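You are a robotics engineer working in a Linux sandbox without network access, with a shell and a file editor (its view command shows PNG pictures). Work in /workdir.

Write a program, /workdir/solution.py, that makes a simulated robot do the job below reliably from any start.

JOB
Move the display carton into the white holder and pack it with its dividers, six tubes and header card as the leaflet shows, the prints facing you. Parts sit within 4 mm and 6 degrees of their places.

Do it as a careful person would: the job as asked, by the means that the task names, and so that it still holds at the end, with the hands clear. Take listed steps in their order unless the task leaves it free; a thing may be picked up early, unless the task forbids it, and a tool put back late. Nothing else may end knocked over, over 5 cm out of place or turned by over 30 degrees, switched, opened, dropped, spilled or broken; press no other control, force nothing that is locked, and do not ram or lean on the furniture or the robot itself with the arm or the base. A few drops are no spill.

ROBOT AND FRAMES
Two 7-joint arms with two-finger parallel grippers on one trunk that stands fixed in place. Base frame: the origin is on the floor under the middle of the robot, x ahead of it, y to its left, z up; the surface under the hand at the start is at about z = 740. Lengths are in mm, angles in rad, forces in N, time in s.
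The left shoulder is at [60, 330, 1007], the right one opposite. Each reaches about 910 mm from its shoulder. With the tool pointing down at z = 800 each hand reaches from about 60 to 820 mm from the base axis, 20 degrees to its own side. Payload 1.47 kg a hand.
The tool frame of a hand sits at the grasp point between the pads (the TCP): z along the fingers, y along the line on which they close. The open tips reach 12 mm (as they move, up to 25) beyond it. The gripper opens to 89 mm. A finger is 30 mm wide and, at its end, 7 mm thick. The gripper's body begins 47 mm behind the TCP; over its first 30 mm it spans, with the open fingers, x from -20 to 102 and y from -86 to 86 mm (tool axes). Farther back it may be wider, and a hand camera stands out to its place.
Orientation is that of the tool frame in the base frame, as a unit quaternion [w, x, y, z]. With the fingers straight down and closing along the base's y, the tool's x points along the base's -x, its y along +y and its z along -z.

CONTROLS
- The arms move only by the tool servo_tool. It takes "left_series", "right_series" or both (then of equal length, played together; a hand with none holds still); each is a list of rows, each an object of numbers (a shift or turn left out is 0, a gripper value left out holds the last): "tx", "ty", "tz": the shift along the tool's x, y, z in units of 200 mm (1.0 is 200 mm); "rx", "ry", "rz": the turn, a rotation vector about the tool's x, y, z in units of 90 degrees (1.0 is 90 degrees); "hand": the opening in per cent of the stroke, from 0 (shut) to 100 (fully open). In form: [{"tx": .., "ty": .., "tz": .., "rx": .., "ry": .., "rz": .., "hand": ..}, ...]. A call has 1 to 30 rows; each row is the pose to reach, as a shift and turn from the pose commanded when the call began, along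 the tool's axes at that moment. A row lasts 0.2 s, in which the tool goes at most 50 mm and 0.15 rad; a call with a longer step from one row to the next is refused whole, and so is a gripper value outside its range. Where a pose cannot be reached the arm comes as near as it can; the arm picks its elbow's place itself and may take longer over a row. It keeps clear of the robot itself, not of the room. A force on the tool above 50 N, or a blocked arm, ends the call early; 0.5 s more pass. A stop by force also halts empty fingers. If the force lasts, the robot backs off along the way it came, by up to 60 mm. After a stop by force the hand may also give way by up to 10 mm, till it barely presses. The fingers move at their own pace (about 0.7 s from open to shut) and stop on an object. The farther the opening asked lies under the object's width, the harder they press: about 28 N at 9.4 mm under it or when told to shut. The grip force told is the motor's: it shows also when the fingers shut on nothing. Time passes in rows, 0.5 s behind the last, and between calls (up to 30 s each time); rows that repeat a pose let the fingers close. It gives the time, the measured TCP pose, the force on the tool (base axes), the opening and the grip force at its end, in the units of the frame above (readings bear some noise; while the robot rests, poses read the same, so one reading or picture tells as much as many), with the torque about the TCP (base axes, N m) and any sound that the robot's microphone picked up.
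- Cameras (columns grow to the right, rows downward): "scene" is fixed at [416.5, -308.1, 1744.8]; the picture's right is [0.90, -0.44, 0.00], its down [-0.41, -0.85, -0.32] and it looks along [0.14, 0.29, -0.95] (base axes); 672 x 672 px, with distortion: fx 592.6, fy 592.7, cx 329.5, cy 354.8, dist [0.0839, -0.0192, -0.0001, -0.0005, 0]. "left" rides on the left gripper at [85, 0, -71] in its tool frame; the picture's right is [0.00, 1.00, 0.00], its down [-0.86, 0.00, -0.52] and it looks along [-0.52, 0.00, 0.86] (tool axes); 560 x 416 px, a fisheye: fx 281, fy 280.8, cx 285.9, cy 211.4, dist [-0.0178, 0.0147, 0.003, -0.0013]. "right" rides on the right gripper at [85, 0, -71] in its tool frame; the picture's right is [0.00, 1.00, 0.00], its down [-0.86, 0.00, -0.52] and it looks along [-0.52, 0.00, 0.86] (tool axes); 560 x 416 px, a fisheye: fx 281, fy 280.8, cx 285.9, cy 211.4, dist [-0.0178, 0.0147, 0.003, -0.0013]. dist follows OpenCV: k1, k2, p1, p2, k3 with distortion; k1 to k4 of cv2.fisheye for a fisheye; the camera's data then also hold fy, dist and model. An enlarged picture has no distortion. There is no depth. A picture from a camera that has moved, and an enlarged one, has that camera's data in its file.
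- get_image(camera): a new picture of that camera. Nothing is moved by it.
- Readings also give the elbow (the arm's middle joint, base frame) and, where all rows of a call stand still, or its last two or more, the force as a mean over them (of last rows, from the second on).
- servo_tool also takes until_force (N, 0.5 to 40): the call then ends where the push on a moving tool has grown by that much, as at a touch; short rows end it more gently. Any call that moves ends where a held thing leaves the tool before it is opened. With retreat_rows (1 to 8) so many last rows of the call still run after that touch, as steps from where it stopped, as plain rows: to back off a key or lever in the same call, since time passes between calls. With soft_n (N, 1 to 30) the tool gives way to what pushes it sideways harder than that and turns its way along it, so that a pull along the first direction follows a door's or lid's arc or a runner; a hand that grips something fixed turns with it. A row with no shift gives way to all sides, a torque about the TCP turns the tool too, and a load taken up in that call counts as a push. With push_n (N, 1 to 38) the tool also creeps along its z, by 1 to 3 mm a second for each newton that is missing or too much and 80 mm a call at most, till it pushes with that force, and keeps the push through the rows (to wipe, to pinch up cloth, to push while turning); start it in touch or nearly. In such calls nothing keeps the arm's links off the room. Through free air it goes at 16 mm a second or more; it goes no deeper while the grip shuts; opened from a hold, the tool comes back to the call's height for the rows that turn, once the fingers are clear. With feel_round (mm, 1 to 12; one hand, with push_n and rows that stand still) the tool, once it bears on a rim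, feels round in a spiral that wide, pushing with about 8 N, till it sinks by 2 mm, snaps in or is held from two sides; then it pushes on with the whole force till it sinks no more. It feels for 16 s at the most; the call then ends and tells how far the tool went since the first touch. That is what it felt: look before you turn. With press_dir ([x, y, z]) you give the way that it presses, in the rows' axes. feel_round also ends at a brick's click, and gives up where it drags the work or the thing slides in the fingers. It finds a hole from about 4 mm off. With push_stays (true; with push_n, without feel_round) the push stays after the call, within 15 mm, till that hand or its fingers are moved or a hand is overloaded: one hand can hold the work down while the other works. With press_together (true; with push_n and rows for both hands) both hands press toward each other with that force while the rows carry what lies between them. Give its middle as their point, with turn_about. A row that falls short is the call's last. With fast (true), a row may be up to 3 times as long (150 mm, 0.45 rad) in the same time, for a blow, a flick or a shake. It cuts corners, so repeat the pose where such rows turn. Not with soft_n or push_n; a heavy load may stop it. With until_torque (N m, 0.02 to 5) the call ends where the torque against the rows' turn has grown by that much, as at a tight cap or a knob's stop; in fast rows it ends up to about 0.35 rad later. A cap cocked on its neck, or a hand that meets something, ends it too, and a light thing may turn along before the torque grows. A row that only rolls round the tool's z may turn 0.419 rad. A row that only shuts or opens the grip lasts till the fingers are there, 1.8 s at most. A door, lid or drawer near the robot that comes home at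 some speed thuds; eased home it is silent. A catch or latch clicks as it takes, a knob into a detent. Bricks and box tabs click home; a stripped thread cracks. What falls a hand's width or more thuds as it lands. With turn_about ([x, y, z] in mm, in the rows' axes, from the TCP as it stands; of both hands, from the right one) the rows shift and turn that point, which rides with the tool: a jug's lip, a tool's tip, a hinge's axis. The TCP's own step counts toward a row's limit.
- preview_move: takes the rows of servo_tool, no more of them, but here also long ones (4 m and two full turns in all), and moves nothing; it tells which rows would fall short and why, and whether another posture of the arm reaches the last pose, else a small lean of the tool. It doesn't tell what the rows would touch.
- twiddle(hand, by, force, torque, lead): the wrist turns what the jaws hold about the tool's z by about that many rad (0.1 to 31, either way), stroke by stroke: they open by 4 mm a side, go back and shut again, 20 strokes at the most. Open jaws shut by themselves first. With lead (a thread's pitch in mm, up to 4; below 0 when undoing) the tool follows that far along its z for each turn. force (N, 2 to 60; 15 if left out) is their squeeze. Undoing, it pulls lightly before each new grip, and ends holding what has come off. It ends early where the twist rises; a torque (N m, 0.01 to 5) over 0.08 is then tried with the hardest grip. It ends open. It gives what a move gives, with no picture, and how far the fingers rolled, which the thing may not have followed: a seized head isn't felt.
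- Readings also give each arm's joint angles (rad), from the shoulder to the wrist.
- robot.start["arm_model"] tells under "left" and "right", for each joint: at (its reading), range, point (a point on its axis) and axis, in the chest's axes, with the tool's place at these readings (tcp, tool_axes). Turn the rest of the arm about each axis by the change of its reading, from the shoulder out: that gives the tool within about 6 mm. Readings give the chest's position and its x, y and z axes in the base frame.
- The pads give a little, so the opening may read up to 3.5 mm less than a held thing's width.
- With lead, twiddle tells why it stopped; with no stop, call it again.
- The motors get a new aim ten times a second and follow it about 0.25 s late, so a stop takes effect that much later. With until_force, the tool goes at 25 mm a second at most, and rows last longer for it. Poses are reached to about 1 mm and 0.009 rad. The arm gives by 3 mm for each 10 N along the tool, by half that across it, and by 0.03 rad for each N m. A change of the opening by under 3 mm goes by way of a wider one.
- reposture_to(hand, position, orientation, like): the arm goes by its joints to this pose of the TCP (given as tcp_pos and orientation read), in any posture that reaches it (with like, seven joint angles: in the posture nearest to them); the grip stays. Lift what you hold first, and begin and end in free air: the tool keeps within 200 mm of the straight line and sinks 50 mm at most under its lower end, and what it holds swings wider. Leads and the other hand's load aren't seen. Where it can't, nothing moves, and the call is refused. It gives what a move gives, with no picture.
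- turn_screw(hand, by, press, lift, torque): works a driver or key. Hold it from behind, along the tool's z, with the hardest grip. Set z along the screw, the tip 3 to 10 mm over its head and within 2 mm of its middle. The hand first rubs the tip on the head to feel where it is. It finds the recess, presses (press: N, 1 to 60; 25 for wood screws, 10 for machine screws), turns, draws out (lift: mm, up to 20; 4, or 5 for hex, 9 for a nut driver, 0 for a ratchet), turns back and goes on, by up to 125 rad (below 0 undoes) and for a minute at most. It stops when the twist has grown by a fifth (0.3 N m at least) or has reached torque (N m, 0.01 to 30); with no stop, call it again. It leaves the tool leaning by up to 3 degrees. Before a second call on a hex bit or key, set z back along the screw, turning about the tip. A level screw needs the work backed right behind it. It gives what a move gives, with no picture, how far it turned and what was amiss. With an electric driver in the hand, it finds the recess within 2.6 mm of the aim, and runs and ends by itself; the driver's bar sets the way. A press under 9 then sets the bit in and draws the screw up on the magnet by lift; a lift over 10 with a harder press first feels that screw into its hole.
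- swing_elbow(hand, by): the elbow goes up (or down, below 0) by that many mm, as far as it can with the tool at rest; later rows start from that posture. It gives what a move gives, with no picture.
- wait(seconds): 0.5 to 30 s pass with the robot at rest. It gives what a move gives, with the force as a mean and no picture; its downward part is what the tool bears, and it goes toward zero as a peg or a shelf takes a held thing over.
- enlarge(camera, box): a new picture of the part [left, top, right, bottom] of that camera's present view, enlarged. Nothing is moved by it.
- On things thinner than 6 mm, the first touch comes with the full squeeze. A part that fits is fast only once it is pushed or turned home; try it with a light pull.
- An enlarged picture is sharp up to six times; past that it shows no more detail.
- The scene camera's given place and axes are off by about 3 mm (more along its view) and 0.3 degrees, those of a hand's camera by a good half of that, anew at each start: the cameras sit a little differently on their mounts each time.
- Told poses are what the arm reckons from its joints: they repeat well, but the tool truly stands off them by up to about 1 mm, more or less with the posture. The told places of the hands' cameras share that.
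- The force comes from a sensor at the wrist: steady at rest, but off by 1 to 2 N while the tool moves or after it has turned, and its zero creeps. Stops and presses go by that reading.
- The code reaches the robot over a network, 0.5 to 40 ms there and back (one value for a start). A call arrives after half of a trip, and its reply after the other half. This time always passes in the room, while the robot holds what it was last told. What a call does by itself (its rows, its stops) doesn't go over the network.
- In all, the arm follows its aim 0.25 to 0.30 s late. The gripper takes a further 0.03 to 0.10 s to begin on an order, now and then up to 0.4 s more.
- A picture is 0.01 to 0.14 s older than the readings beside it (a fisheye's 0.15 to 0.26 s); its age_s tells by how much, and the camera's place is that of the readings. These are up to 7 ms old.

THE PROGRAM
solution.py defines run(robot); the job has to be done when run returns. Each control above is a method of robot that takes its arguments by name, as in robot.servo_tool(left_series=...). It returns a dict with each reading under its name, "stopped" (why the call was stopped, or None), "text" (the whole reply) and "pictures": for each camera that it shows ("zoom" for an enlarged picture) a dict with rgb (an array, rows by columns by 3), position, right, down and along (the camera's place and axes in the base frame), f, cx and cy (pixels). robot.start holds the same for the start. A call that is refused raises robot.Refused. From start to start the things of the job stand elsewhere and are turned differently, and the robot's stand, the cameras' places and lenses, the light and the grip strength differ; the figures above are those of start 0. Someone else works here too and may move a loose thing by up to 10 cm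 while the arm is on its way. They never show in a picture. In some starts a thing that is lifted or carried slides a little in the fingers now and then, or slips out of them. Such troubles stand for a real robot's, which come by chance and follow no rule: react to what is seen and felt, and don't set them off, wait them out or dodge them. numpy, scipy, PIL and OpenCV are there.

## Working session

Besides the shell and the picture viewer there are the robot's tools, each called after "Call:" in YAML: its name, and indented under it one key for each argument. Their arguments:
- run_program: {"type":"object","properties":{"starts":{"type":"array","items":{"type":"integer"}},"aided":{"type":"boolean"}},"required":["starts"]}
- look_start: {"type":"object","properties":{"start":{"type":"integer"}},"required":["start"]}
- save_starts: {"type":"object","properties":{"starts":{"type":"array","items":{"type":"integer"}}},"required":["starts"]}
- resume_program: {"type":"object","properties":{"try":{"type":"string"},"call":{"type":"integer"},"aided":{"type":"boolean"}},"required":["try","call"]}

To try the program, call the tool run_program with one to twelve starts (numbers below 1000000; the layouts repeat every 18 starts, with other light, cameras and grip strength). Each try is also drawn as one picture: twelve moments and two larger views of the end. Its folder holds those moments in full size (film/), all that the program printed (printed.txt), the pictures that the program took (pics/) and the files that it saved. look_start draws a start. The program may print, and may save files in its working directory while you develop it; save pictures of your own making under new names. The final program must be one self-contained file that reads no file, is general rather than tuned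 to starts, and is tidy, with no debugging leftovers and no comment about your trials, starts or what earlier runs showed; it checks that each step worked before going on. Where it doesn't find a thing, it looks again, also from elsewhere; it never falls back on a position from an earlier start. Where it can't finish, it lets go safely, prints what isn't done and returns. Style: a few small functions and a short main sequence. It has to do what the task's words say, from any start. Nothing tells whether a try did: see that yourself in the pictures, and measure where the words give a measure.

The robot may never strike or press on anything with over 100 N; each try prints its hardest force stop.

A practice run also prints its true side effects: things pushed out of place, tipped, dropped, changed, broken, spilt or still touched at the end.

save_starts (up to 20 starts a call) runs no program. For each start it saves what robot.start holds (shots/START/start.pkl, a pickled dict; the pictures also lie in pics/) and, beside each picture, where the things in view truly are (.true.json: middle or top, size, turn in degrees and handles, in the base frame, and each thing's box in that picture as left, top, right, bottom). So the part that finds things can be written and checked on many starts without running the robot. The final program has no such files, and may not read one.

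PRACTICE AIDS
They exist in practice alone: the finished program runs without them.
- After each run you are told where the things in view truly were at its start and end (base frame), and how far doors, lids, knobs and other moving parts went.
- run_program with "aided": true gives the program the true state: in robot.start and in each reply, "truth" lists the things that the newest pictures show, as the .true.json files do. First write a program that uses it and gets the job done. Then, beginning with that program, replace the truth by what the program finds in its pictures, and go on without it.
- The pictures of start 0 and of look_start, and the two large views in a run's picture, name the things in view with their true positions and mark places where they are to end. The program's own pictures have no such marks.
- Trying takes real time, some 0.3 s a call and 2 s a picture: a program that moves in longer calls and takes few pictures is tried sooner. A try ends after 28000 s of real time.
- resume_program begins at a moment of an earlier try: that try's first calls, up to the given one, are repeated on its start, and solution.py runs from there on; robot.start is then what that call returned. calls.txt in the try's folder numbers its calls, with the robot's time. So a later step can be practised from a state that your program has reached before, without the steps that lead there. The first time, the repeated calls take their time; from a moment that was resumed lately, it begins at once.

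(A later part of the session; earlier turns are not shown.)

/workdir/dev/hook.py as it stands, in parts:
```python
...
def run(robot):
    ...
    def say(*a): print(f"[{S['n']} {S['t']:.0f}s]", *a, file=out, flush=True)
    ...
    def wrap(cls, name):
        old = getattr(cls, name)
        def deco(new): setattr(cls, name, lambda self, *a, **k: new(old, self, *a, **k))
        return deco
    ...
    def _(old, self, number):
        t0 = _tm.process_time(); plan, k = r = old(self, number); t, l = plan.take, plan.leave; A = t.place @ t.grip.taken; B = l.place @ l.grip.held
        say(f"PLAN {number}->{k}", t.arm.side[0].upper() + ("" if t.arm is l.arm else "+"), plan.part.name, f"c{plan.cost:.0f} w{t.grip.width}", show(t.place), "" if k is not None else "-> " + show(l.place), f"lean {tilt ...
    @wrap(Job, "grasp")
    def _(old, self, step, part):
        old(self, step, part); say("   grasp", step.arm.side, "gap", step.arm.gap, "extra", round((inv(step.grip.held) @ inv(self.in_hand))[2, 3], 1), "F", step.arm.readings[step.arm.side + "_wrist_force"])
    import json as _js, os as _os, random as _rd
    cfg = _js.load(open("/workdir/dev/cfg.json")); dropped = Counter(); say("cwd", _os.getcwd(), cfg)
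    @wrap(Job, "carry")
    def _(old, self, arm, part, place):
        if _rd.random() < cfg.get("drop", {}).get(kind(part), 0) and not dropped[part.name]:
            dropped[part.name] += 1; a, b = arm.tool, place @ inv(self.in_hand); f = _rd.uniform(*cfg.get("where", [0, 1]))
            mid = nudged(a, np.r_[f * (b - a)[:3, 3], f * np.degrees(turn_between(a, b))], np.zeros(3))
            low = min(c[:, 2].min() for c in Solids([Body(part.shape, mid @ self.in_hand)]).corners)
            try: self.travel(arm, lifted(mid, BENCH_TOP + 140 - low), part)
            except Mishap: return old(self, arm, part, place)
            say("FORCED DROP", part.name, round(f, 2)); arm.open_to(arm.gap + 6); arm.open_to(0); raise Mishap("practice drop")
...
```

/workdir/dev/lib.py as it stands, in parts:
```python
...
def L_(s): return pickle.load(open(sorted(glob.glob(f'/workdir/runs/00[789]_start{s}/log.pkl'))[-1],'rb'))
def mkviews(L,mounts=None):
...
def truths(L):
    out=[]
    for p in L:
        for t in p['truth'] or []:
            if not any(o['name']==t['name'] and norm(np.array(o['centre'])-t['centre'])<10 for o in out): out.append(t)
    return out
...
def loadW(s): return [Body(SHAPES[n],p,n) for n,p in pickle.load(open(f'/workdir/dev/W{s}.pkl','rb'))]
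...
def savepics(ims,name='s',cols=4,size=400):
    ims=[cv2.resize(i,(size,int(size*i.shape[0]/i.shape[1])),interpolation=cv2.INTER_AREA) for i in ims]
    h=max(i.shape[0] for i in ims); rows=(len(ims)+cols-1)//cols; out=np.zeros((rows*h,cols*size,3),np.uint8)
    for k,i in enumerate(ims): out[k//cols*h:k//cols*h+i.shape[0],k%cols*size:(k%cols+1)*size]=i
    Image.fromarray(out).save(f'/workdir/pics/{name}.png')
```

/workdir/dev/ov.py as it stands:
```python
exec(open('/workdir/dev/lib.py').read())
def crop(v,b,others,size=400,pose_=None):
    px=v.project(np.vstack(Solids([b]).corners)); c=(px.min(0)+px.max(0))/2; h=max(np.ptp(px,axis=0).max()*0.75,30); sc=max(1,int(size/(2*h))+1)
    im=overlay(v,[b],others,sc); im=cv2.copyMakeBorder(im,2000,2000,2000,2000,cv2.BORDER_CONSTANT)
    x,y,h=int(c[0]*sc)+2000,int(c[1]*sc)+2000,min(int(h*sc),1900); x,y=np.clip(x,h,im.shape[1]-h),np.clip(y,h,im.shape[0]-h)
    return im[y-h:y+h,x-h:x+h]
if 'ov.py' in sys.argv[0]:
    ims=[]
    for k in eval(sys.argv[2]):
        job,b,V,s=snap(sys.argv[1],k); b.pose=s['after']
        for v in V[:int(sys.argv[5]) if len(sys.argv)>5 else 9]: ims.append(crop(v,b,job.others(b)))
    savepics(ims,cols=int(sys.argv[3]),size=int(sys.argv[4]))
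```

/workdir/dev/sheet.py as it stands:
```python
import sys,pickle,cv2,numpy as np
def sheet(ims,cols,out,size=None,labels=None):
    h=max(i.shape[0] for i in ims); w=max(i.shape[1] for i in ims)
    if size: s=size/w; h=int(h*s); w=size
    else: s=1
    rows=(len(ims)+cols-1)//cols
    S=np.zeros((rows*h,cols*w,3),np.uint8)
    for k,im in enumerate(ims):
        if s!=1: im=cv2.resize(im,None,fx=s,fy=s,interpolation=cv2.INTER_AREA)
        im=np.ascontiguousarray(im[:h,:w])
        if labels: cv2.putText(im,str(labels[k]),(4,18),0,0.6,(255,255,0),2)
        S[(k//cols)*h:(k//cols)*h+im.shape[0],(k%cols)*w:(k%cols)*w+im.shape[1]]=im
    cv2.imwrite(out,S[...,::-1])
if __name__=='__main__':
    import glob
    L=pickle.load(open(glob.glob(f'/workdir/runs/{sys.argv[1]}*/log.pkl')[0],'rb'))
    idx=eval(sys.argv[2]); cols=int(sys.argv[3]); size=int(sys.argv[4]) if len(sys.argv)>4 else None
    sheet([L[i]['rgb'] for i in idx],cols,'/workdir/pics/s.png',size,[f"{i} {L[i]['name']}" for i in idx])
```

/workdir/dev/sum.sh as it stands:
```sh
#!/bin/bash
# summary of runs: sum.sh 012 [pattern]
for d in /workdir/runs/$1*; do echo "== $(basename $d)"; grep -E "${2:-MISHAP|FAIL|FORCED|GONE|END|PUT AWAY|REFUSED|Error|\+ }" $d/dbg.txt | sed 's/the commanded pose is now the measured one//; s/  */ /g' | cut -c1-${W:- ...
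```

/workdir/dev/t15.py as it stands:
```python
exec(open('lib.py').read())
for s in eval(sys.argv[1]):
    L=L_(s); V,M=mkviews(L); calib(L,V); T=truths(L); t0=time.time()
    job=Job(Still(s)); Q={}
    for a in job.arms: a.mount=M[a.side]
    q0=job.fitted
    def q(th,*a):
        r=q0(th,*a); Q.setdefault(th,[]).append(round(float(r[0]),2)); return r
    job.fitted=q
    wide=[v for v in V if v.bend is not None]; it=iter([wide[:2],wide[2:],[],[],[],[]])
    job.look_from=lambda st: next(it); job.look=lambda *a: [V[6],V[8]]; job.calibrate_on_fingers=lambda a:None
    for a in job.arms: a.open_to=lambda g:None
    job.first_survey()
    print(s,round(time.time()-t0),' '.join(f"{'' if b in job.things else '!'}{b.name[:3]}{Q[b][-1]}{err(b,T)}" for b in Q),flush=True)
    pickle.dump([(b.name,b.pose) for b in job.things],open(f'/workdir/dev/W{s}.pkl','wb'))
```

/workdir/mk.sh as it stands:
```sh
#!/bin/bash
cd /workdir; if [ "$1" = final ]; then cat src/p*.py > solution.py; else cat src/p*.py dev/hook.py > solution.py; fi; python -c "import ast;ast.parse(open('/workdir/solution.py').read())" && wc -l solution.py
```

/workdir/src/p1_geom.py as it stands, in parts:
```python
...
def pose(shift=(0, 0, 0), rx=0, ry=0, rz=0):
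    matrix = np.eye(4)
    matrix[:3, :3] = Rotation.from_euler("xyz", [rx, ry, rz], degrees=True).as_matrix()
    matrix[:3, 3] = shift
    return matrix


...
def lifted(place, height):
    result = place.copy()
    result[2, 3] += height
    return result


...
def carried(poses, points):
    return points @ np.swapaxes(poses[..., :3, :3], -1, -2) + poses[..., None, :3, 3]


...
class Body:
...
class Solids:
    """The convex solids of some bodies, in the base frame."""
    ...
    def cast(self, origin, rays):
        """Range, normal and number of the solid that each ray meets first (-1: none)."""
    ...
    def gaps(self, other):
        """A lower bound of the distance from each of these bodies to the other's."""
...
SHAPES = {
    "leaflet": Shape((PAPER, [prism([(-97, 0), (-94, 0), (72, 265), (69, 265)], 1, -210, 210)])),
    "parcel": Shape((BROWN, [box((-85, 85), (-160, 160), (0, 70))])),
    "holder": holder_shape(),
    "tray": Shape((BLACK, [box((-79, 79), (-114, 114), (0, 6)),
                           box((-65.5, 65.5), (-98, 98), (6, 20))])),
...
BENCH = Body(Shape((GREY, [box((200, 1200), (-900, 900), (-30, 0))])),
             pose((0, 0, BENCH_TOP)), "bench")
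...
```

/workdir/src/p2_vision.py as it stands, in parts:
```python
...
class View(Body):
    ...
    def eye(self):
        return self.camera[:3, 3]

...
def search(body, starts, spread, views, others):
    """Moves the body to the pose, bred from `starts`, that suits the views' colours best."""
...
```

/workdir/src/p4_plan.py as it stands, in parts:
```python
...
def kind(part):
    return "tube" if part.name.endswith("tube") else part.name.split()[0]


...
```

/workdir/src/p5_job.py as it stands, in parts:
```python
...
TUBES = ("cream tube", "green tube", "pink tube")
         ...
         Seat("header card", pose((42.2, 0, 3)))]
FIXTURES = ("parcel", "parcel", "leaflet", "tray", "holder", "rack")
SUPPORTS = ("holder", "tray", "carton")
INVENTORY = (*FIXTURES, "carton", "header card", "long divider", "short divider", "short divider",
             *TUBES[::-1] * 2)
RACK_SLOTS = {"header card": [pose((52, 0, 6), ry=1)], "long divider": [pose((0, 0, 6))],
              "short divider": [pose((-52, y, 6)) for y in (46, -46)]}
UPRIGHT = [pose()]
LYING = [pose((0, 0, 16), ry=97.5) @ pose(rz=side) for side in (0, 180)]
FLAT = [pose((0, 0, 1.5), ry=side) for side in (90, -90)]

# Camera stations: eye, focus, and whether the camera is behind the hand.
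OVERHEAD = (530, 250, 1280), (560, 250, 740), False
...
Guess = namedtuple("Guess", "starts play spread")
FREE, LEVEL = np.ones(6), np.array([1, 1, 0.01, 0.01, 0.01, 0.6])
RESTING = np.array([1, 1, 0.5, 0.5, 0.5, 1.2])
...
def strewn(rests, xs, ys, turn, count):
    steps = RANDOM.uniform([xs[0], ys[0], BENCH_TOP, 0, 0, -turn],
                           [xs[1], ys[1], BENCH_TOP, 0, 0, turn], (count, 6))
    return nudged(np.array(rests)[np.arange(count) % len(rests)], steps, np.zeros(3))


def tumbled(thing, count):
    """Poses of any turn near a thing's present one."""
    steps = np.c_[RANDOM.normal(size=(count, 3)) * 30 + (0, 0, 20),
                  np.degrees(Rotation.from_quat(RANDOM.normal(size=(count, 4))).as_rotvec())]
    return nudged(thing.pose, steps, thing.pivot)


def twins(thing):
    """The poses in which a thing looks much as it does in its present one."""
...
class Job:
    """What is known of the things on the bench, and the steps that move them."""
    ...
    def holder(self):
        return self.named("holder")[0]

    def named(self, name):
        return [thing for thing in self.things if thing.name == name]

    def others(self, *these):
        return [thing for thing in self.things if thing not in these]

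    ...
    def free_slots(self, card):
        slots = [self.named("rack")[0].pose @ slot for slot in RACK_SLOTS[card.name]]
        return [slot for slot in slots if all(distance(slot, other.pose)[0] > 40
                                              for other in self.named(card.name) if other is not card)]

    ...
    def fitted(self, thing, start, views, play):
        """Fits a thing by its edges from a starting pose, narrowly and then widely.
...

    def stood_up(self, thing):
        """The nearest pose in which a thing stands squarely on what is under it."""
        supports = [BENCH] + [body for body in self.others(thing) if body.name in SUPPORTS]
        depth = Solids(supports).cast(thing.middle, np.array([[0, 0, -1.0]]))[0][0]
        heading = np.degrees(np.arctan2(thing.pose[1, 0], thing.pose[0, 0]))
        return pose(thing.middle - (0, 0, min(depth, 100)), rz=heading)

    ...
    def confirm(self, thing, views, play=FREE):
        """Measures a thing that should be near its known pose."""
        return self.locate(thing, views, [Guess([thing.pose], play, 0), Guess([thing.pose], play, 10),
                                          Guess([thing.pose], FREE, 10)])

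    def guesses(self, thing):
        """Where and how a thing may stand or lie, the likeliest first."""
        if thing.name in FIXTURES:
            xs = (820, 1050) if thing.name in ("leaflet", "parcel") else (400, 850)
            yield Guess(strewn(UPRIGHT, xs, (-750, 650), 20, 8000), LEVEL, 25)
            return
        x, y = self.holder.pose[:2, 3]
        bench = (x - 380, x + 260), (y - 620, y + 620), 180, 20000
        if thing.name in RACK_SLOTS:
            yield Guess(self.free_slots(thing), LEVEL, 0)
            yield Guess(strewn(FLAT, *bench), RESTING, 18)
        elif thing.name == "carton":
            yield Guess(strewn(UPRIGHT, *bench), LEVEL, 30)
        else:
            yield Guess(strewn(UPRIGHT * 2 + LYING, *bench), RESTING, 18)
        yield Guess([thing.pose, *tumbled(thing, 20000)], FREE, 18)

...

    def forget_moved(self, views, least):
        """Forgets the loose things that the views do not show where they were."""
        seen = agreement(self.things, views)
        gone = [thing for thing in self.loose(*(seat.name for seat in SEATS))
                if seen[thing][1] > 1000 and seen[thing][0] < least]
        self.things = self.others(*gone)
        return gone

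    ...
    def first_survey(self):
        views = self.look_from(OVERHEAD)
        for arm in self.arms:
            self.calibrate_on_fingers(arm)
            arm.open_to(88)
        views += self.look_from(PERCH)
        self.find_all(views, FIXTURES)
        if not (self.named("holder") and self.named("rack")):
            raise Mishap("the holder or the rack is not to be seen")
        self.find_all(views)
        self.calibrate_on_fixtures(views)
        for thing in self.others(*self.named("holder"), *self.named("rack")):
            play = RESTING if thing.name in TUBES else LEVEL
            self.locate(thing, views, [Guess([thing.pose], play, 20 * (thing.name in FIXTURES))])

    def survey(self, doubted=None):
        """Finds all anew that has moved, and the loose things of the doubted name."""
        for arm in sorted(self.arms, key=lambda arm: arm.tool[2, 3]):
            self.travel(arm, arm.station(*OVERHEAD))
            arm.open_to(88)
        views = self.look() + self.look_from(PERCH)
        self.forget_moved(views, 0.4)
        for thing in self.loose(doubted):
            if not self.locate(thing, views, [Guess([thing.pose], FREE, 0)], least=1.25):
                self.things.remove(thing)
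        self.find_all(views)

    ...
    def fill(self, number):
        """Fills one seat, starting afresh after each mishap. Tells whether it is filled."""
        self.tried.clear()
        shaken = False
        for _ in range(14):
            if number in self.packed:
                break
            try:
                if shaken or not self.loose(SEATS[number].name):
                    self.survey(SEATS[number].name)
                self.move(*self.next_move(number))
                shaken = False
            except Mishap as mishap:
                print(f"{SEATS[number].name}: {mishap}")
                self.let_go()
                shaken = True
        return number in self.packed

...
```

```bash
cd /workdir/dev; cat o1.txt; python - <<'E'
exec(open('lib.py').read())
L=L_(50); V,M=mkviews(L); T=truths(L)
for t in T:
    if 'tube' in t['name'] or 'tray' in t['name']: print(t)
W=loadW(50); wide=[v for v in V if v.bend is not None]
exec(open('ov.py').read())
b=[w for w in W if w.name=='tray'][0]
savepics([crop(v,b,[w for w in W if w is not b],500) for v in (wide[1],wide[3])],cols=2,size=500)
E
```

```text
short divider start [648. 316. 745.] -> [648. 316. 745.] t0 1.38 [1,1,0] play 0.01
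short divider start [648. 224. 745.] -> [649. 223. 745.] t0 1.42 [1,2,0] play 0.01
short divider start [648. 316. 745.] -> [648. 316. 745.] t0 1.35 [1,0,0] play 0.01
short divider start [477. 290. 747.] -> [478. 289. 746.] t104 1.07 [158,-30,104] play 1.0
short divider start [517. 264. 734.] -> [523. 264. 740.] t75 1.14 [153,-27,75] play 1.0
short divider start [648. 314. 802.] -> [648. 316. 796.] t175 1.3 [3,-2,175] play 1.0
short divider start [644. 314. 748.] -> [644. 315. 747.] t5 1.4 [2,-2,5] play 1.0
short divider start [649. 223. 745.] -> [648. 223. 745.] t0 1.46 [1,2,0] play 0.01
short divider start [648. 316. 745.] -> [648. 315. 745.] t0 1.49 [1,1,0] play 0.01
{'name': 'display tube', 'centre': [634.0, -200.0, 805.0], 'size': [44.0, 30.0, 118.0], 'yaw': -124.0, 'tilt': 0, 'foot_top_z': [746.0, 864.0]}
{'name': 'display tube', 'centre': [818.0, 4.0, 799.0], 'size': [44.0, 30.0, 118.0], 'yaw': -51.0, 'tilt': 0, 'foot_top_z': [740.0, 858.0]}
{'name': 'display tube', 'centre': [672.0, -169.0, 767.0], 'size': [44.0, 30.0, 118.0], 'yaw': -163.0, 'tilt': 78, 'foot_top_z': [738.0, 796.0]}
{'name': 'display tube', 'centre': [776.0, -376.0, 799.0], 'size': [44.0, 30.0, 118.0], 'yaw': -5.0, 'tilt': 0, 'foot_top_z': [740.0, 858.0]}
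{'name': 'display tube', 'centre': [730.0, -104.0, 805.0], 'size': [44.0, 30.0, 118.0], 'yaw': -8.0, 'tilt': 0, 'foot_top_z': [746.0, 864.0]}
{'name': 'display tube', 'centre': [501.0, -15.0, 799.0], 'size': [44.0, 30.0, 118.0], 'yaw': 59.0, 'tilt': 0, 'foot_top_z': [740.0, 858.0]}
```

View /workdir/pics/s.png

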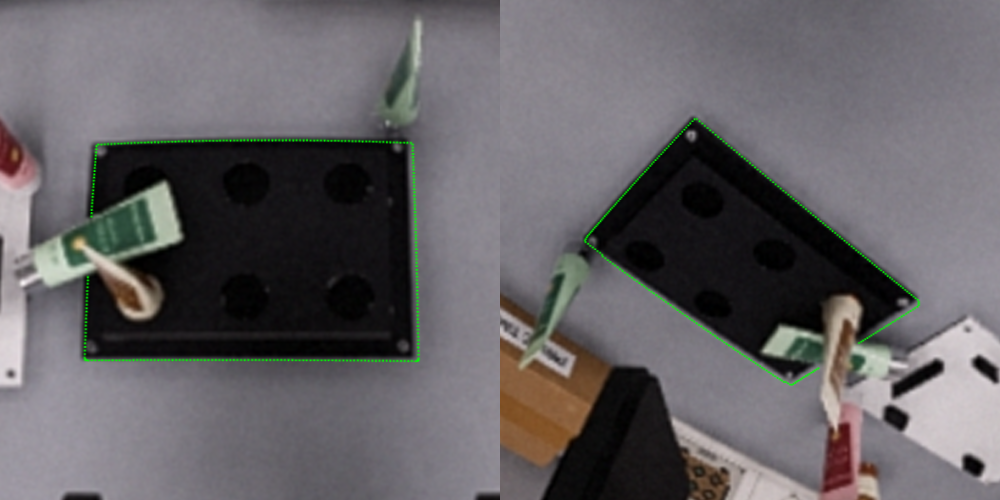

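```bash
cd /workdir; python - <<'E'
def sub(p,a,b):
    s=open(p).read(); assert s.count(a)==1,(p,a,s.count(a)); open(p,'w').write(s.replace(a,b))
J='/workdir/src/p5_job.py'
s=open(J).read()
a=s.index("    def stood_up(self, thing):"); b=s.index("    def forget_moved(")
new='''    def settled(self, thing):
        """The nearest pose in which a thing rests squarely on what is under it."""
        floors = [BENCH] + [Body(body.shape, lifted(body.pose, -FLOORS[body.name]))
                            for body in self.others(thing) if body.name in FLOORS]
        depth = Solids(floors).cast(thing.middle + (0, 0, 10), np.array([[0, 0, -1.0]]))[0][0] - 10
        rest = max(RESTS[kind(thing)], key=lambda rest: rest[2, :3] @ thing.pose[2, :3])
        turn = thing.pose @ inv(rest)
        place = pose(rz=np.degrees(np.arctan2(turn[1, 0], turn[0, 0]))) @ rest
        return pose(thing.middle - np.r_[carried(place, thing.pivot)[0, :2], min(depth, 100)]) @ place

    def astray(self, thing):
        """Whether a loose thing's pose lies on the leaflet or a parcel, whose prints can mimic it."""
        prints = self.named("leaflet") + self.named("parcel")
        return thing.name not in FIXTURES and prints and Solids(prints).gaps(Solids([thing])).min() < 20

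    def locate(self, thing, views, guesses, decoys=(), least=1.0, enough=1.25):
        """Tries guesses till one suits the views well, and keeps the best. Tells whether it will do."""
        trials = []
        for rank, (starts, play, spread) in enumerate(guesses):
            if spread:
                search(thing, starts, spread * play, views, [*self.others(thing), *decoys])
                starts = [thing.pose]
            if play is RESTING:
                starts, play = [self.settled(thing)], LEVEL
            for start in starts:
                fits = [self.fitted(thing, start, views, play)]
                fits += [self.fitted(thing, twin, views, play) for twin in twins(thing)]
                doubt = 0.1 * rank + bool(self.astray(thing))
                trials += [(quality - doubt, place) for quality, place in fits]
            quality, thing.pose = max(trials, key=by_cost)
            if quality > enough:
                break
        return quality > (0.6 if thing.name in FIXTURES else least)

    def confirm(self, thing, views, play=FREE):
        """Measures a thing that should be near its known pose."""
        return self.locate(thing, views, [Guess([thing.pose], play, 0), Guess([thing.pose], FREE, 0),
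                                          Guess([thing.pose], FREE, 10)])

    def guesses(self, thing):
        """Where and how a thing may stand or lie, the likeliest first."""
        if thing.name in FIXTURES:
            xs = (820, 1050) if thing.name in ("leaflet", "parcel") else (400, 850)
            yield Guess(strewn(UPRIGHT, xs, (-750, 650), 20, 8000), LEVEL, 25)
            return
        if thing.name in RACK_SLOTS:
            yield Guess(self.free_slots(thing), LEVEL, 0)
        x, y = self.holder.pose[:2, 3]
        rests = FLAT if thing.name in RACK_SLOTS else RESTS[kind(thing)]
        yield Guess(strewn(rests, (x - 380, x + 260), (y - 620, y + 620), 180, 20000), RESTING, 20)
        yield Guess([thing.pose], FREE, 0)
        yield Guess([thing.pose, *tumbled(thing, 20000)], FREE, 18)

    def take_stock(self, views, names=INVENTORY):
        """Looks in the views for all that is not known. Tells whether nothing is missing now."""
        for number, name in enumerate(names):
            decoys, enough = [], 1.25 if name in FIXTURES + TUBES else 1.45
            while len(self.named(name)) <= names[:number].count(name) and len(decoys) < 3:
                thing = Body(SHAPES[name], np.eye(4), name)
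                found = self.locate(thing, views, self.guesses(thing), decoys, enough=enough)
                (self.things if found else decoys).append(thing)
        return all(len(self.named(name)) == names.count(name) for name in names)

'''
s=s[:a]+new+s[b:]
open(J,'w').write(s)
sub(J,'SUPPORTS = ("holder", "tray", "carton")\n','FLOORS = {"holder": 0, "carton": 0, "tray": 14}  # what things rest on, and how deep its sockets are\n')
sub(J,'''FLAT = [pose((0, 0, 1.5), ry=side) for side in (90, -90)]
''','''FLAT = [pose((0, 0, 1.5), ry=side) for side in (90, -90)]
RESTS = {"carton": UPRIGHT, "long": FLAT, "short": FLAT, "header": FLAT, "tube": UPRIGHT * 2 + LYING}
''')
sub(J,'''            play = RESTING if thing.name in TUBES else LEVEL
            self.locate(thing, views, [Guess([thing.pose], play, 20 * (thing.name in FIXTURES))])
''','''            if thing.name in FIXTURES:
                self.locate(thing, views, [Guess([thing.pose], LEVEL, 20)])
            else:
                self.confirm(thing, views, LEVEL)
''')
sub(J,"[Guess([thing.pose], FREE, 0)], least=1.25):","[Guess([thing.pose], LEVEL, 0)], least=1.45):")
E
cd dev; export OMP_NUM_THREADS=1 OPENBLAS_NUM_THREADS=1; sed -i 's/{Q\[b\]\[-1\]}/{max(Q[b])}/' t15.py; (timeout 570 python t15.py "[36,37,38,40,42,43]" > o1.txt 2>&1 &) ; timeout 570 python t15.py "[46,47,50,51,52,53]" > o2.txt 2>&1; sleep 25; cat o1.txt o2.txt | sed 's/par.*rac[0-9.]*([-0-9,]*)//' | cut -c1-420
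```

```text
36 73  car1.7[0,-0,0] hea1.76[0,0,-0] lon1.47[0,0,1] sho1.55[0,0,1] sho1.55[1,-0,1] pin1.44[0,1,0] gre1.51[0,-4,0] cre1.47[1,-0,0] pin1.49[3,-2,5] gre1.48[1,-1,0] cre1.56[0,2,0]
37 61  car1.67[2,-0,0] hea1.79[2,-0,1] lon1.48[1,-0,1] sho1.53[1,-0,1] sho1.63[1,0,1] pin1.59[2,-1,0] gre1.54[2,3,0] cre1.43[1,-0,0] pin1.44[1,0,0] gre1.47[4,-0,-1] cre1.62[1,1,0]
38 88  car1.6[1,-0,0] hea1.71[1,-0,0] lon1.45[1,-0,0] sho1.51[1,1,0] sho1.48[1,0,0] pin1.44[1,3,0] gre1.44[1,2,0] cre1.27[1,1,0] pin1.47[1,2,0] gre1.39[1,1,0] cre1.61[1,1,0]
40 58  car1.62[0,0,0] hea1.78[0,0,-0] lon1.49[1,1,1] sho1.53[1,1,1] sho1.55[2,0,1] pin1.66[2,1,0] gre1.57[1,-0,0] cre1.62[1,-1,0] pin1.51[1,1,0] gre1.57[2,0,0] cre1.61[1,-0,0]
42 171  car1.53[1,0,0] hea1.64[1,0,-0] lon1.43[2,1,0] sho1.47[1,1,0] sho1.47[1,0,0] !pin1.34[1,1,-1] pin1.29[2,1,0] gre1.34[2,2,0] cre1.4[2,4,0] !pin1.34[1,1,-1] !pin0.48[592,-39,139] !pin0.41[640,47,109] gre1.51[3,-1,0] cre1.32[2,1,0] !pin1.34[1,1,-1] !pin0.44[620,-33,114] !pin0.48[625,-44,111] !pin1.34[1,1,-1] !pin0.5[645,-73,114] !pin0.5[643,17,115]
46 137  car1.58[1,-0,0] hea1.75[2,0,-0] lon1.51[2,0,0] sho1.54[2,0,0] sho1.52[2,0,0] pin1.39[1,0,0] gre1.51[0,2,0] !cre1.52[3,1,-0] cre1.55[1,0,0] pin1.36[1,4,0] gre1.28[1,0,0] !cre1.52[3,1,-0] !cre1.02[75,-54,80] !cre1.0[167,-17,-23] !cre1.5[3,1,-0] !cre1.17[170,-7,-24] !cre1.16[71,-27,93] !cre1.5[3,1,-0] !cre0.92[74,-53,81] !cre1.23[162,-8,-26]
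47 56  car1.69[1,-0,0] hea1.81[1,0,0] lon1.53[1,0,0] sho1.54[1,1,0] sho1.5[1,-0,0] pin1.6[1,0,-1] gre1.59[0,-0,0] cre1.52[1,2,0] pin1.52[2,1,0] gre1.37[1,2,0] cre1.48[1,-3,0]
50 73  car1.63[2,0,0] hea1.79[3,-0,0] lon1.55[4,1,0] sho1.65[3,1,0] sho1.61[3,-0,0] pin1.5[2,-1,0] gre1.47[4,1,2] cre1.45[1,0,0] pin1.36[0,-1,0] gre1.38[2,-1,0] cre1.48[1,1,0]
51 62  car1.66[3,-0,0] hea1.81[1,0,0] lon1.52[2,1,0] sho1.65[1,1,0] sho1.58[0,-0,0] pin1.5[1,0,-1] gre1.55[1,1,0] cre1.61[1,-1,0] pin1.39[1,-1,0] gre1.39[3,1,-0] cre1.67[1,-0,-1]
52 69  car1.66[1,-0,0] hea1.81[1,0,-0] lon1.54[1,-0,0] sho1.64[1,0,0] sho1.52[1,0,0] pin1.51[1,-1,0] gre1.6[1,-1,0] cre1.68[1,-2,0] pin1.43[0,-1,0] gre1.36[1,-2,0] cre1.6[1,0,0]
53 76  car1.63[3,-1,0] hea1.76[3,-0,0] lon1.47[4,-1,0] sho1.55[3,-1,0] sho1.51[3,0,0] pin1.34[1,1,0] gre1.35[1,3,0] cre1.41[2,-9,0] pin1.34[1,3,0] gre1.54[2,1,0] cre1.49[0,0,0]
```

```bash
cd /workdir; python - <<'E'
def sub(p,a,b):
    s=open(p).read(); assert s.count(a)==1,(p,a,s.count(a)); open(p,'w').write(s.replace(a,b))
J='/workdir/src/p5_job.py'
sub(J,'''            if play is RESTING:
                starts, play = [self.settled(thing)], LEVEL
            for start in starts:
                fits = [self.fitted(thing, start, views, play)]
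                fits += [self.fitted(thing, twin, views, play) for twin in twins(thing)]
                doubt = 0.1 * rank + bool(self.astray(thing))
''','''            attempts = [(start, play) for start in starts]
            if play is RESTING:
                attempts = [(self.settled(thing), LEVEL), (thing.pose, FREE)]
            for start, play in attempts:
                fits = [self.fitted(thing, start, views, play)]
                fits += [self.fitted(thing, twin, views, play) for twin in twins(thing)]
                doubt = 0.1 * rank + 0.05 * (play is FREE) + self.astray(thing)
''')
sub(J,'''        """Whether a loose thing's pose lies on the leaflet or a parcel, whose prints can mimic it."""
        prints = self.named("leaflet") + self.named("parcel")
        return thing.name not in FIXTURES and prints and Solids(prints).gaps(Solids([thing])).min() < 20
''','''        """Whether a loose thing's pose lies on a parcel, whose card and labels can mimic it."""
        return thing.name not in FIXTURES and any(
            Solids([parcel]).gaps(Solids([thing]))[0] < 10 for parcel in self.named("parcel"))
''')
sub(J,'''        yield Guess([thing.pose], FREE, 0)
        yield Guess([thing.pose, *tumbled''','''        yield Guess([thing.pose, *tumbled''')
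sub(J,'''            if thing.name in FIXTURES:
                self.locate(thing, views, [Guess([thing.pose], LEVEL, 20)])
            else:
                self.confirm(thing, views, LEVEL)
''','''            play = RESTING if thing.name in TUBES else LEVEL
            self.locate(thing, views, [Guess([thing.pose], play, 20 * (thing.name in FIXTURES))])
''')
sub(J,'''[Guess([thing.pose], play, 0), Guess([thing.pose], FREE, 0),
                                          Guess([thing.pose], FREE, 10)])''','''[Guess([thing.pose], play, 0), Guess([thing.pose], play, 10),
                                          Guess([thing.pose], FREE, 10)])''')
E
cd dev; export OMP_NUM_THREADS=1 OPENBLAS_NUM_THREADS=1; (timeout 570 python t15.py "[36,39,41,42,44,45]" > o1.txt 2>&1 &) ; timeout 570 python t15.py "[46,48,49,50,51,53]" > o2.txt 2>&1; sleep 25; cat o1.txt o2.txt | sed 's/par.*rac[0-9.]*([-0-9,]*)//' | cut -c1-420
```

```text
36 94  car1.7[0,-0,0] hea1.76[0,0,-0] lon1.47[0,0,1] sho1.55[0,0,1] sho1.54[1,-0,1] pin1.46[0,1,0] gre1.52[0,-3,0] cre1.47[1,-0,0] pin1.62[1,0,-1] gre1.48[1,-1,0] cre1.57[0,2,0]
39 74  car1.65[3,-0,0] hea1.71[1,0,1] lon1.51[1,-0,1] sho1.55[1,0,1] sho1.56[1,-0,1] pin1.57[1,2,0] gre1.43[1,2,0] cre1.51[1,0,0] pin1.41[1,2,0] gre1.52[0,-1,0] cre1.35[1,-0,0]
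41 80  car1.68[1,0,0] hea1.71[1,0,-0] lon1.48[1,1,0] sho1.56[1,1,0] sho1.51[1,1,0] pin1.56[1,0,0] gre1.6[2,2,0] cre1.58[1,-2,0] pin1.37[1,1,0] gre1.48[1,-0,0] cre1.49[1,2,1]
42 114  car1.51[1,0,0] hea1.63[1,0,-0] lon1.41[2,1,0] sho1.48[1,1,0] sho1.45[1,0,0] pin1.48[2,0,-0] gre1.34[2,-4,0] cre1.45[2,3,0] pin1.33[2,0,0] gre1.51[3,-1,0] cre1.33[2,1,0]
44 95  car1.65[1,-0,0] hea1.77[1,0,0] lon1.41[1,0,0] sho1.48[1,1,0] sho1.45[2,-1,0] pin1.43[2,-0,0] gre1.35[1,-5,0] cre1.64[1,2,0] pin1.4[1,4,0] gre1.55[0,-0,0] cre1.58[1,2,0]
45 75  car1.66[1,-0,0] hea1.73[1,0,-0] lon1.51[0,0,0] sho1.58[0,0,0] sho1.55[0,1,0] pin1.45[1,0,0] gre1.58[0,1,0] cre1.62[1,4,0] pin1.44[1,1,0] gre1.45[0,-2,0] cre1.58[0,0,0]
46 90  car1.58[1,-0,0] hea1.75[2,0,-0] lon1.51[2,0,0] sho1.54[2,0,0] sho1.52[2,0,0] pin1.39[1,0,0] gre1.53[0,2,0] cre1.59[3,1,-1] pin1.39[1,5,0] gre1.28[1,1,0] cre1.59[1,-0,0]
48 94  car1.65[0,-0,0] hea1.8[1,-0,0] lon1.46[1,-0,0] sho1.54[1,1,0] sho1.51[1,-0,0] pin1.53[1,-1,0] gre1.48[0,2,0] cre1.61[1,0,0] pin1.42[2,1,0] gre1.41[1,-2,0] cre1.66[1,0,0]
49 108  car1.6[1,1,0] hea1.72[1,-0,-0] lon1.44[1,-0,1] sho1.48[1,0,1] sho1.53[2,1,1] pin1.45[1,-0,1] gre1.52[1,-2,0] cre1.46[1,2,0] pin1.44[1,1,0] !gre0.67[428,70,0] gre1.49[1,1,0] cre1.38[2,7,0]
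50 86  car1.65[2,0,0] hea1.79[3,-0,0] lon1.54[4,1,0] sho1.66[3,1,0] sho1.6[2,-0,0] pin1.52[2,-0,0] gre1.59[1,0,1] cre1.48[1,0,0] pin1.37[0,-1,0] gre1.4[3,-1,0] cre1.49[1,1,0]
51 78  car1.64[1,0,0] hea1.81[1,0,-0] lon1.57[2,1,0] sho1.66[1,1,0] sho1.58[1,-0,0] pin1.51[1,-0,-1] gre1.58[1,1,0] cre1.7[1,-0,-1] pin1.42[1,-1,0] gre1.49[2,0,-0] cre1.62[1,-1,0]
53 88  car1.61[3,-1,0] hea1.77[4,-1,-1] lon1.54[4,-1,1] sho1.55[4,-1,1] sho1.59[5,0,1] pin1.39[1,1,0] gre1.36[2,2,0] cre1.47[3,-3,1] pin1.35[2,1,0] gre1.53[3,1,0] cre1.53[1,-0,0]
```

```bash
cd /workdir; python - <<'E'
def sub(p,a,b):
    s=open(p).read(); assert s.count(a)==1,(p,a,s.count(a)); open(p,'w').write(s.replace(a,b))
J='/workdir/src/p5_job.py'; H='/workdir/dev/hook.py'
sub(J,"        for _ in range(14):\n","        for _ in range(ATTEMPTS):\n")
sub(J,'FIXTURES = (','ATTEMPTS = 14\nFIXTURES = (')
sub(H,'''    @wrap(Job, "carry")''','''    globals()["ATTEMPTS"] = cfg.get("attempts", ATTEMPTS)
    @wrap(Job, "fill")
    def _(old, self, number):
        if number in cfg.get("skip", []): return True
        r = old(self, number)
        if not r: say("UNFILLED", number)
        return r or (number > 1 and cfg.get("go_on", False))
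    if cfg.get("skip"): Job.inspect = lambda self: True
    @wrap(Job, "carry")''')
E
echo '{"drop":{"short":1,"long":1,"header":1,"carton":0.5},"where":[0,1],"skip":[4,5,6,7,8,9],"attempts":4,"go_on":true}' > dev/cfg.json; ./mk.sh
```

```text
1542 solution.py
```

Call:
run_program:
  starts: [56,74,75,77]
  aided: true

```text
start 56: the program ran to its end; ended at 266 s after 123 calls; force stops 0; side effects: none; picture: runs/013_start56/film.png
truly, at the start (base frame, mm): display carton middle [455.0, 196.0, 773.0], turned -163.0 degrees; long divider middle [700.0, 120.0, 770.0], turned -90.0 degrees; short divider middle [648.0, 166.0, 770.0], turned -90.0 degrees; short divider middle [648.0, 74.0, 770.0], turned -90.0 degrees; display tube middle [480.0, -121.0, 799.0], turned 68.0 degrees; display tube middle [529.0, -450.0, 799.0], turned -151.0 degrees; display tube middle [477.0, -238.0, 799.0], turned -146.0 degrees; display tube middle [730.0, -233.0, 799.0], turned -161.0 degrees; display tube middle [580.0, -259.0, 805.0], turned 3.0 degrees; display tube middle [740.0, -86.0, 799.0], turned 49.0 degrees; header card middle [753.0, 120.0, 831.0], turned -90.0 degrees
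truly, at the end (base frame, mm): display carton middle [558.0, -16.0, 785.0], turned -133.0 degrees; long divider middle [700.0, 120.0, 770.0], turned -90.0 degrees; short divider middle [648.0, 166.0, 770.0], turned -90.0 degrees; short divider middle [648.0, 74.0, 770.0], turned -90.0 degrees; display tube middle [480.0, -121.0, 799.0], turned 68.0 degrees; display tube middle [529.0, -450.0, 799.0], turned -151.0 degrees; display tube middle [477.0, -238.0, 799.0], turned -146.0 degrees; display tube middle [730.0, -233.0, 799.0], turned -161.0 degrees; display tube middle [328.0, -69.0, 799.0], turned 45.0 degrees; display tube middle [740.0, -86.0, 799.0], turned 49.0 degrees; header card middle [753.0, 120.0, 831.0], turned -90.0 degrees
carton: the fingers missed the carton
carton: practice drop
Not done: carton, long divider, short divider, short divider, cream tube, green tube, pink tube, cream tube, green tube, pink tube, header card

start 74: the program ran to its end; ended at 281 s after 133 calls; force stops 0; side effects: none; picture: runs/013_start74/film.png
truly, at the start (base frame, mm): display carton middle [455.0, 196.0, 773.0], turned -163.0 degrees; long divider middle [700.0, 120.0, 770.0], turned -90.0 degrees; short divider middle [648.0, 166.0, 770.0], turned -90.0 degrees; short divider middle [648.0, 74.0, 770.0], turned -90.0 degrees; display tube middle [480.0, -121.0, 799.0], turned 68.0 degrees; display tube middle [529.0, -450.0, 799.0], turned -151.0 degrees; display tube middle [477.0, -238.0, 799.0], turned -146.0 degrees; display tube middle [730.0, -233.0, 799.0], turned -161.0 degrees; display tube middle [580.0, -259.0, 805.0], turned 3.0 degrees; display tube middle [740.0, -86.0, 799.0], turned 49.0 degrees; header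 card middle [753.0, 120.0, 831.0], turned -90.0 degrees
truly, at the end (base frame, mm): display carton middle [607.0, -150.0, 779.0], turned -90.0 degrees; long divider middle [671.0, 103.0, 758.0], turned -90.0 degrees; short divider middle [647.0, 166.0, 770.0], turned -90.0 degrees; short divider middle [647.0, 74.0, 770.0], turned -90.0 degrees; display tube middle [480.0, -121.0, 799.0], turned 68.0 degrees; display tube middle [529.0, -450.0, 799.0], turned -151.0 degrees; display tube middle [477.0, -238.0, 799.0], turned -146.0 degrees; display tube middle [730.0, -233.0, 799.0], turned -161.0 degrees; display tube middle [326.0, -68.0, 799.0], turned 90.0 degrees; display tube middle [740.0, -86.0, 799.0], turned 49.0 degrees; header card middle [753.0, 120.0, 831.0], turned -90.0 degrees
long divider: practice drop
long divider: no way to get at the long divider
long divider: no way to get at the long divider
long divider: no way to get at the long divider
Not done: long divider, short divider, short divider, cream tube, green tube, pink tube, cream tube, green tube, pink tube, header card

start 75: the program ran to its end; ended at 317 s after 152 calls; force stops 0; side effects: none; picture: runs/013_start75/film.png
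truly, at the start (base frame, mm): display carton middle [456.0, 107.0, 773.0], turned 53.0 degrees; long divider middle [700.0, 170.0, 770.0], turned -90.0 degrees; short divider middle [648.0, 216.0, 770.0], turned -90.0 degrees; short divider middle [648.0, 124.0, 770.0], turned -90.0 degrees; display tube middle [339.0, -211.0, 799.0], turned -67.0 degrees; display tube middle [452.0, -181.0, 799.0], turned 93.0 degrees; display tube middle [515.0, -269.0, 799.0], turned 164.0 degrees; display tube middle [482.0, -335.0, 799.0], turned -26.0 degrees; display tube middle [505.0, -429.0, 799.0], turned 22.0 degrees; display tube middle [728.0, -181.0, 799.0], turned 148.0 degrees; header card middle [753.0, 170.0, 831.0], turned -90.0 degrees
truly, at the end (base frame, mm): display carton middle [606.0, -100.0, 779.0], turned -90.0 degrees; long divider middle [628.0, -53.0, 813.0], turned -89.0 degrees; short divider middle [648.0, 216.0, 770.0], turned -90.0 degrees; short divider middle [648.0, 124.0, 770.0], turned -90.0 degrees; display tube middle [339.0, -211.0, 799.0], turned -67.0 degrees; display tube middle [452.0, -181.0, 799.0], turned 93.0 degrees; display tube middle [515.0, -269.0, 799.0], turned 164.0 degrees; display tube middle [482.0, -335.0, 799.0], turned -26.0 degrees; display tube middle [505.0, -429.0, 799.0], turned 22.0 degrees; display tube middle [728.0, -181.0, 799.0], turned 148.0 degrees; header card middle [753.0, 170.0, 831.0], turned -90.0 degrees
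carton: practice drop
carton: stopped (right hand): the held thing left the tool; the commanded pose is now the measured one
long divider: practice drop
long divider: no way to get at the long divider
long divider: no way to get at the long divider
long divider: no way to get at the long divider
Not done: long divider, short divider, short divider, cream tube, green tube, pink tube, cream tube, green tube, pink tube, header card

start 77: the program ran to its end; ended at 291 s after 127 calls; force stops 0; side effects: none; picture: runs/013_start77/film.png
truly, at the start (base frame, mm): display carton middle [355.0, 184.0, 773.0], turned 65.0 degrees; long divider middle [700.0, 320.0, 770.0], turned -90.0 degrees; short divider middle [648.0, 366.0, 770.0], turned -90.0 degrees; short divider middle [648.0, 274.0, 770.0], turned -90.0 degrees; display tube middle [454.0, -36.0, 799.0], turned -23.0 degrees; display tube middle [668.0, -333.0, 805.0], turned 25.0 degrees; display tube middle [674.0, 76.0, 805.0], turned 95.0 degrees; display tube middle [470.0, -145.0, 799.0], turned 34.0 degrees; display tube middle [470.0, 46.0, 799.0], turned -60.0 degrees; display tube middle [726.0, -54.0, 799.0], turned 180.0 degrees; header card middle [753.0, 320.0, 831.0], turned -90.0 degrees
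truly, at the end (base frame, mm): display carton middle [607.0, 50.0, 779.0], turned -90.0 degrees; long divider middle [609.0, 59.0, 800.0], turned -89.0 degrees; short divider middle [648.0, 366.0, 770.0], turned -90.0 degrees; short divider middle [648.0, 274.0, 770.0], turned -90.0 degrees; display tube middle [454.0, -36.0, 799.0], turned -23.0 degrees; display tube middle [668.0, -333.0, 805.0], turned 25.0 degrees; display tube middle [466.0, 411.0, 799.0], turned 179.0 degrees; display tube middle [470.0, -145.0, 799.0], turned 34.0 degrees; display tube middle [470.0, 46.0, 799.0], turned -60.0 degrees; display tube middle [726.0, -54.0, 799.0], turned 180.0 degrees; header card middle [753.0, 320.0, 831.0], turned -90.0 degrees
long divider: practice drop
long divider: no way to get at the long divider
long divider: no way to get at the long divider
long divider: no way to get at the long divider
Not done: long divider, short divider, short divider, cream tube, green tube, pink tube, cream tube, green tube, pink tube, header card
```

```bash
cd /workdir; N=30 W=210 dev/sum.sh 013 "FORCED|MISHAP|see#(3[4-9]|[4-9][0-9]) (long|carton)|PLAN|GONE"
```

```text
== 013_start56
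[22 55s] PLAN 0->None R pink tube c15 w10 [ 579.1 -260. 746.2] y96.8 t0.0 -> [326.8 -68.9 739.6] y135.0 t0.0 lean 0/0 cpu 7
[49 126s] PLAN 0->0 R carton c14 w10 [454.8 194.2 741. ] y-73.6 t3.6 lean 4/0 cpu 3
[55 134s] see#35 carton ok [1.35, 1.22] [454.7 194.9 741. ] y-73.4 t3.6 moved 0.7/0.2 ERR[-0.4 1. 0.9] y-0.4 t3.6
[63 146s] MISHAP the fingers missed the carton
[76 166s] low [('carton', 0.21, 59295)] GONE ['carton']
[76 166s] see#36 carton ok [1.66, 1.37, 1.26, 1.38] [414.3 279.9 739.9] y-72.0 t0.1 moved 893.0/72.0 ERR[ 0.3 1. -0.1] y0.0 t0.1
[76 166s] PLAN 0->0 L carton c38 w10 [414.3 279.9 739.9] y-72.0 t0.1 lean 24/24 cpu 4
[82 186s] see#37 carton ok [1.52, 1.1] [414. 279.6 739.9] y-72.0 t0.1 moved 0.4/0.0 ERR[ 0. 0.7 -0.1] y0.0 t0.1
[93 203s] FORCED DROP carton 0.74
[95 206s] MISHAP practice drop
[109 225s] low [('carton', 0.0, 61072)] GONE ['carton']
[109 225s] see#38 carton ok [1.28, 1.21, 1.3, 1.25, 1.31, 1.33] [567.3 -26.6 740. ] y136.5 t0.0 moved 932.8/136.5 ERR[ 9.3 -10.6 -12. ] y179.5 t-17.0
[109 225s] PLAN 0->0 R carton c5 w10 [567.3 -26.6 740. ] y136.5 t0.0 lean 0/0 cpu 3
[116 250s] see#39 carton ok [1.19, 1.21, 1.01, 0.97, 0.96, 0.92] [566.6 -24.4 740. ] y-43.3 t0.0 moved 2.3/179.9 ERR[ 8.6 -8.4 -12. ] y-0.3 t-17.0
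== 013_start74
[22 55s] PLAN 0->None R pink tube c17 w10 [ 579.7 -259.9 745.8] y-84.2 t0.1 -> [326.8 -69. 741. ] y-0.0 t0.0 lean 0/0 cpu 7
[49 124s] PLAN 0->0 R carton c14 w10 [454.8 196.4 740. ] y-72.9 t0.0 lean 0/0 cpu 3
[55 134s] see#35 carton ok [1.57, 1.24] [455.4 196.2 740. ] y-72.9 t0.0 moved 0.7/0.1 ERR[ 0.4 0.2 -0. ] y0.1 t0.0
[70 153s] see#36 carton ok [1.55, 1.26] [ 606.3 -148.3 822.9] y-0.1 t0.3 moved 0.7/0.2 ERR[0.4 0.6 0.9] y-0.1 t0.3
[77 168s] see#37 carton ok [1.64, 1.37] [ 607.4 -148.8 746.3] y-0.0 t0.1 moved 0.5/0.2 ERR[0.4 1.2 0.3] y-0.0 t0.1
[77 168s] PLAN 1->1 L long divider c144 w3 [700.2 121.2 746. ] y-0.0 t0.2 lean 13/10 cpu 2
[88 189s] see#38 long divider ok [1.63] [700.1 120.4 746. ] y-0.0 t0.2 moved 0.7/0.0 ERR[ 0.1 0.4 -0. ] y-0.0 t0.2
[97 203s] FORCED DROP long divider 0.06
[99 205s] MISHAP practice drop
[113 225s] low [('long divider', 0.06, 11881)] GONE ['long divider']
[113 225s] see#39 long divider ok [0.43, 0.0, 0.0, 1.64, 1.62] [692.8 103.8 747.2] y179.7 t66.8 moved 998.7/180.0 ERR[-0.3 1. -1.4] y-0.3 t2.8
[113 225s] MISHAP no way to get at the long divider
[123 256s] see#40 long divider ok [1.73, 1.66] [692.6 104. 747.2] y180.0 t66.8 moved 0.2/0.3 ERR[-0.5 1.1 -1.4] y-0.0 t2.8
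[123 256s] MISHAP no way to get at the long divider
[133 281s] see#41 long divider ok [1.73, 1.64] [692.3 104.2 747.2] y180.0 t66.8 moved 0.3/0.0 ERR[-0.8 1.3 -1.4] y-0.0 t2.8
[133 281s] MISHAP no way to get at the long divider
== 013_start75
[22 56s] PLAN 0->0 R carton c12 w10 [456.5 107. 740. ] y143.1 t0.1 lean 0/0 cpu 3
[38 109s] FORCED DROP carton 0.55
[40 111s] MISHAP practice drop
[54 132s] low [('carton', 0.1, 56904)] GONE ['carton']
[54 132s] PLAN 0->0 R carton c8 w10 [529.7 -18.3 756.7] y63.7 t12.6 lean 13/0 cpu 3
[61 153s] see#34 carton ok [1.65, 1.29] [530.7 -17.8 756.7] y63.7 t12.6 moved 1.1/0.1 ERR[ 1.2 0.2 -0.1] y-0.3 t0.6
[72 170s] MISHAP stopped (right hand): the held thing left the tool; 
[86 190s] low [('carton', 0.27, 68861)] GONE ['carton']
[86 190s] see#35 carton ok [1.44, 1.64, 1.43, 1.64] [606.8 -99.6 745.5] y0.4 t0.1 moved 966.4/0.4 ERR[ 0.9 0.4 -0.5] y0.4 t0.1
[86 190s] PLAN 0->0 R carton c8 w10 [606.8 -99.6 745.5] y0.4 t0.1 lean 12/12 cpu 2
[93 210s] see#36 carton ok [1.71, 1.3] [607.1 -99.1 745.5] y0.5 t0.1 moved 0.6/0.1 ERR[ 1.1 0.9 -0.5] y0.5 t0.1
[96 214s] PLAN 1->1 L long divider c131 w3 [700.9 170.4 745.5] y0.3 t0.2 lean 9/0 cpu 3
[107 234s] see#37 long divider ok [1.51] [699.6 170.7 745.6] y0.1 t0.2 moved 1.3/0.2 ERR[-0.4 0.6 -0.4] y0.1 t0.2
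[116 248s] FORCED DROP long divider 0.78
[118 250s] MISHAP practice drop
[132 270s] low [('long divider', 0.05, 11659)] GONE ['long divider']
[132 270s] see#38 long divider ok [0.44, 0.39, 0.33, 0.36, 0.37, 1.5, 1.57] [783.3 143.2 690.3] y141.6 t108.8 moved 1019.4/174.7 ERR[ 134.8 206.1 -130.4] y-39.4 t71.8
[132 270s] MISHAP no way to get at the long divider
[142 299s] see#39 long divider ok [1.57, 1.53] [783.4 144.4 690.3] y141.6 t108.8 moved 1.2/0.0 ERR[ 134.9 207.3 -130.4] y-39.4 t71.8
[142 299s] MISHAP no way to get at the long divider
[152 317s] see#40 long divider ok [1.53, 1.52] [781.8 143.4 690.3] y141.7 t108.8 moved 1.9/0.1 ERR[ 133.3 206.2 -130.4] y-39.3 t71.8
[152 317s] MISHAP no way to get at the long divider
== 013_start77
[22 55s] PLAN 0->None L green tube c23 w10 [673.3 77.5 745.9] y5.9 t0.0 -> [463.8 411.2 740.5] y90.0 t0.0 lean 0/0 cpu 11
[49 132s] PLAN 0->0 L carton c6 w10 [352.8 184.5 740.1] y155.6 t0.1 lean 0/0 cpu 2
[54 140s] see#35 carton ok [1.32, 1.12] [352.7 185.5 740.1] y155.6 t0.1 moved 1.0/0.0 ERR[-2.3 1.5 0.1] y0.6 t0.1
[68 160s] see#36 carton ok [1.45, 1.26] [606.3 53.7 822.8] y0.9 t0.2 moved 1.8/0.5 ERR[-0.8 1.6 0.8] y-0.1 t0.2
[75 175s] see#37 carton ok [1.63, 1.29] [606.4 52.4 746. ] y0.3 t0.1 moved 0.5/0.0 ERR[-0.5 2.4 -0. ] y0.3 t0.1
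[75 175s] PLAN 1->1 L long divider c123 w3 [698.5 321.1 745.7] y0.9 t0.0 lean 9/0 cpu 5
[82 188s] see#38 long divider ok [1.51] [699. 319.5 745.7] y0.3 t0.0 moved 1.7/0.6 ERR[-1. -0.5 -0.3] y0.3 t0.0
[91 201s] FORCED DROP long divider 0.95
[93 204s] MISHAP practice drop
[107 224s] low [('long divider', 0.04, 11916)] GONE ['long divider']
[107 224s] see#39 long divider ok [0.42, 1.23, 1.28, 1.28, 1.29, 1.26, 1.25] [570.7 44.7 750.5] y-160.1 t90.0 moved 939.4/166.0 ERR[-15.8 -6.1 -49.5] y18.9 t68.0
[107 224s] MISHAP no way to get at the long divider
[117 255s] see#40 long divider FAIL [1.27, 1.27] [569.7 45.3 750.5] y-161.4 t90.0 moved 0.8/1.3 ERR[-16.5 -6.1 -49.5] y17.6 t68.0
[117 255s] see#41 long divider ok [0.4, 0.83, 0.8, 0.83, 0.83, 1.38, 1.4] [646.8 313.5 756.5] y-1.2 t13.8 moved 1040.6/13.8 ERR[ 32.6 257. -20.2] y-2.2 t-8.2
[117 255s] MISHAP no way to get at the long divider
[127 291s] see#42 long divider FAIL [1.35] [646.1 313.5 756.5] y-1.3 t13.8 moved 0.7/0.2 ERR[ 31.9 257. -20.2] y-2.3 t-8.2
[127 291s] see#43 long divider ok [0.41, 1.52, 1.49, 1.27, 1.38, 1.33, 1.33] [576.5 67. 750.5] y-179.2 t90.0 moved 945.0/179.5 ERR[ -8.5 8.4 -49.5] y-0.2 t68.0
[127 291s] MISHAP no way to get at the long divider
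```

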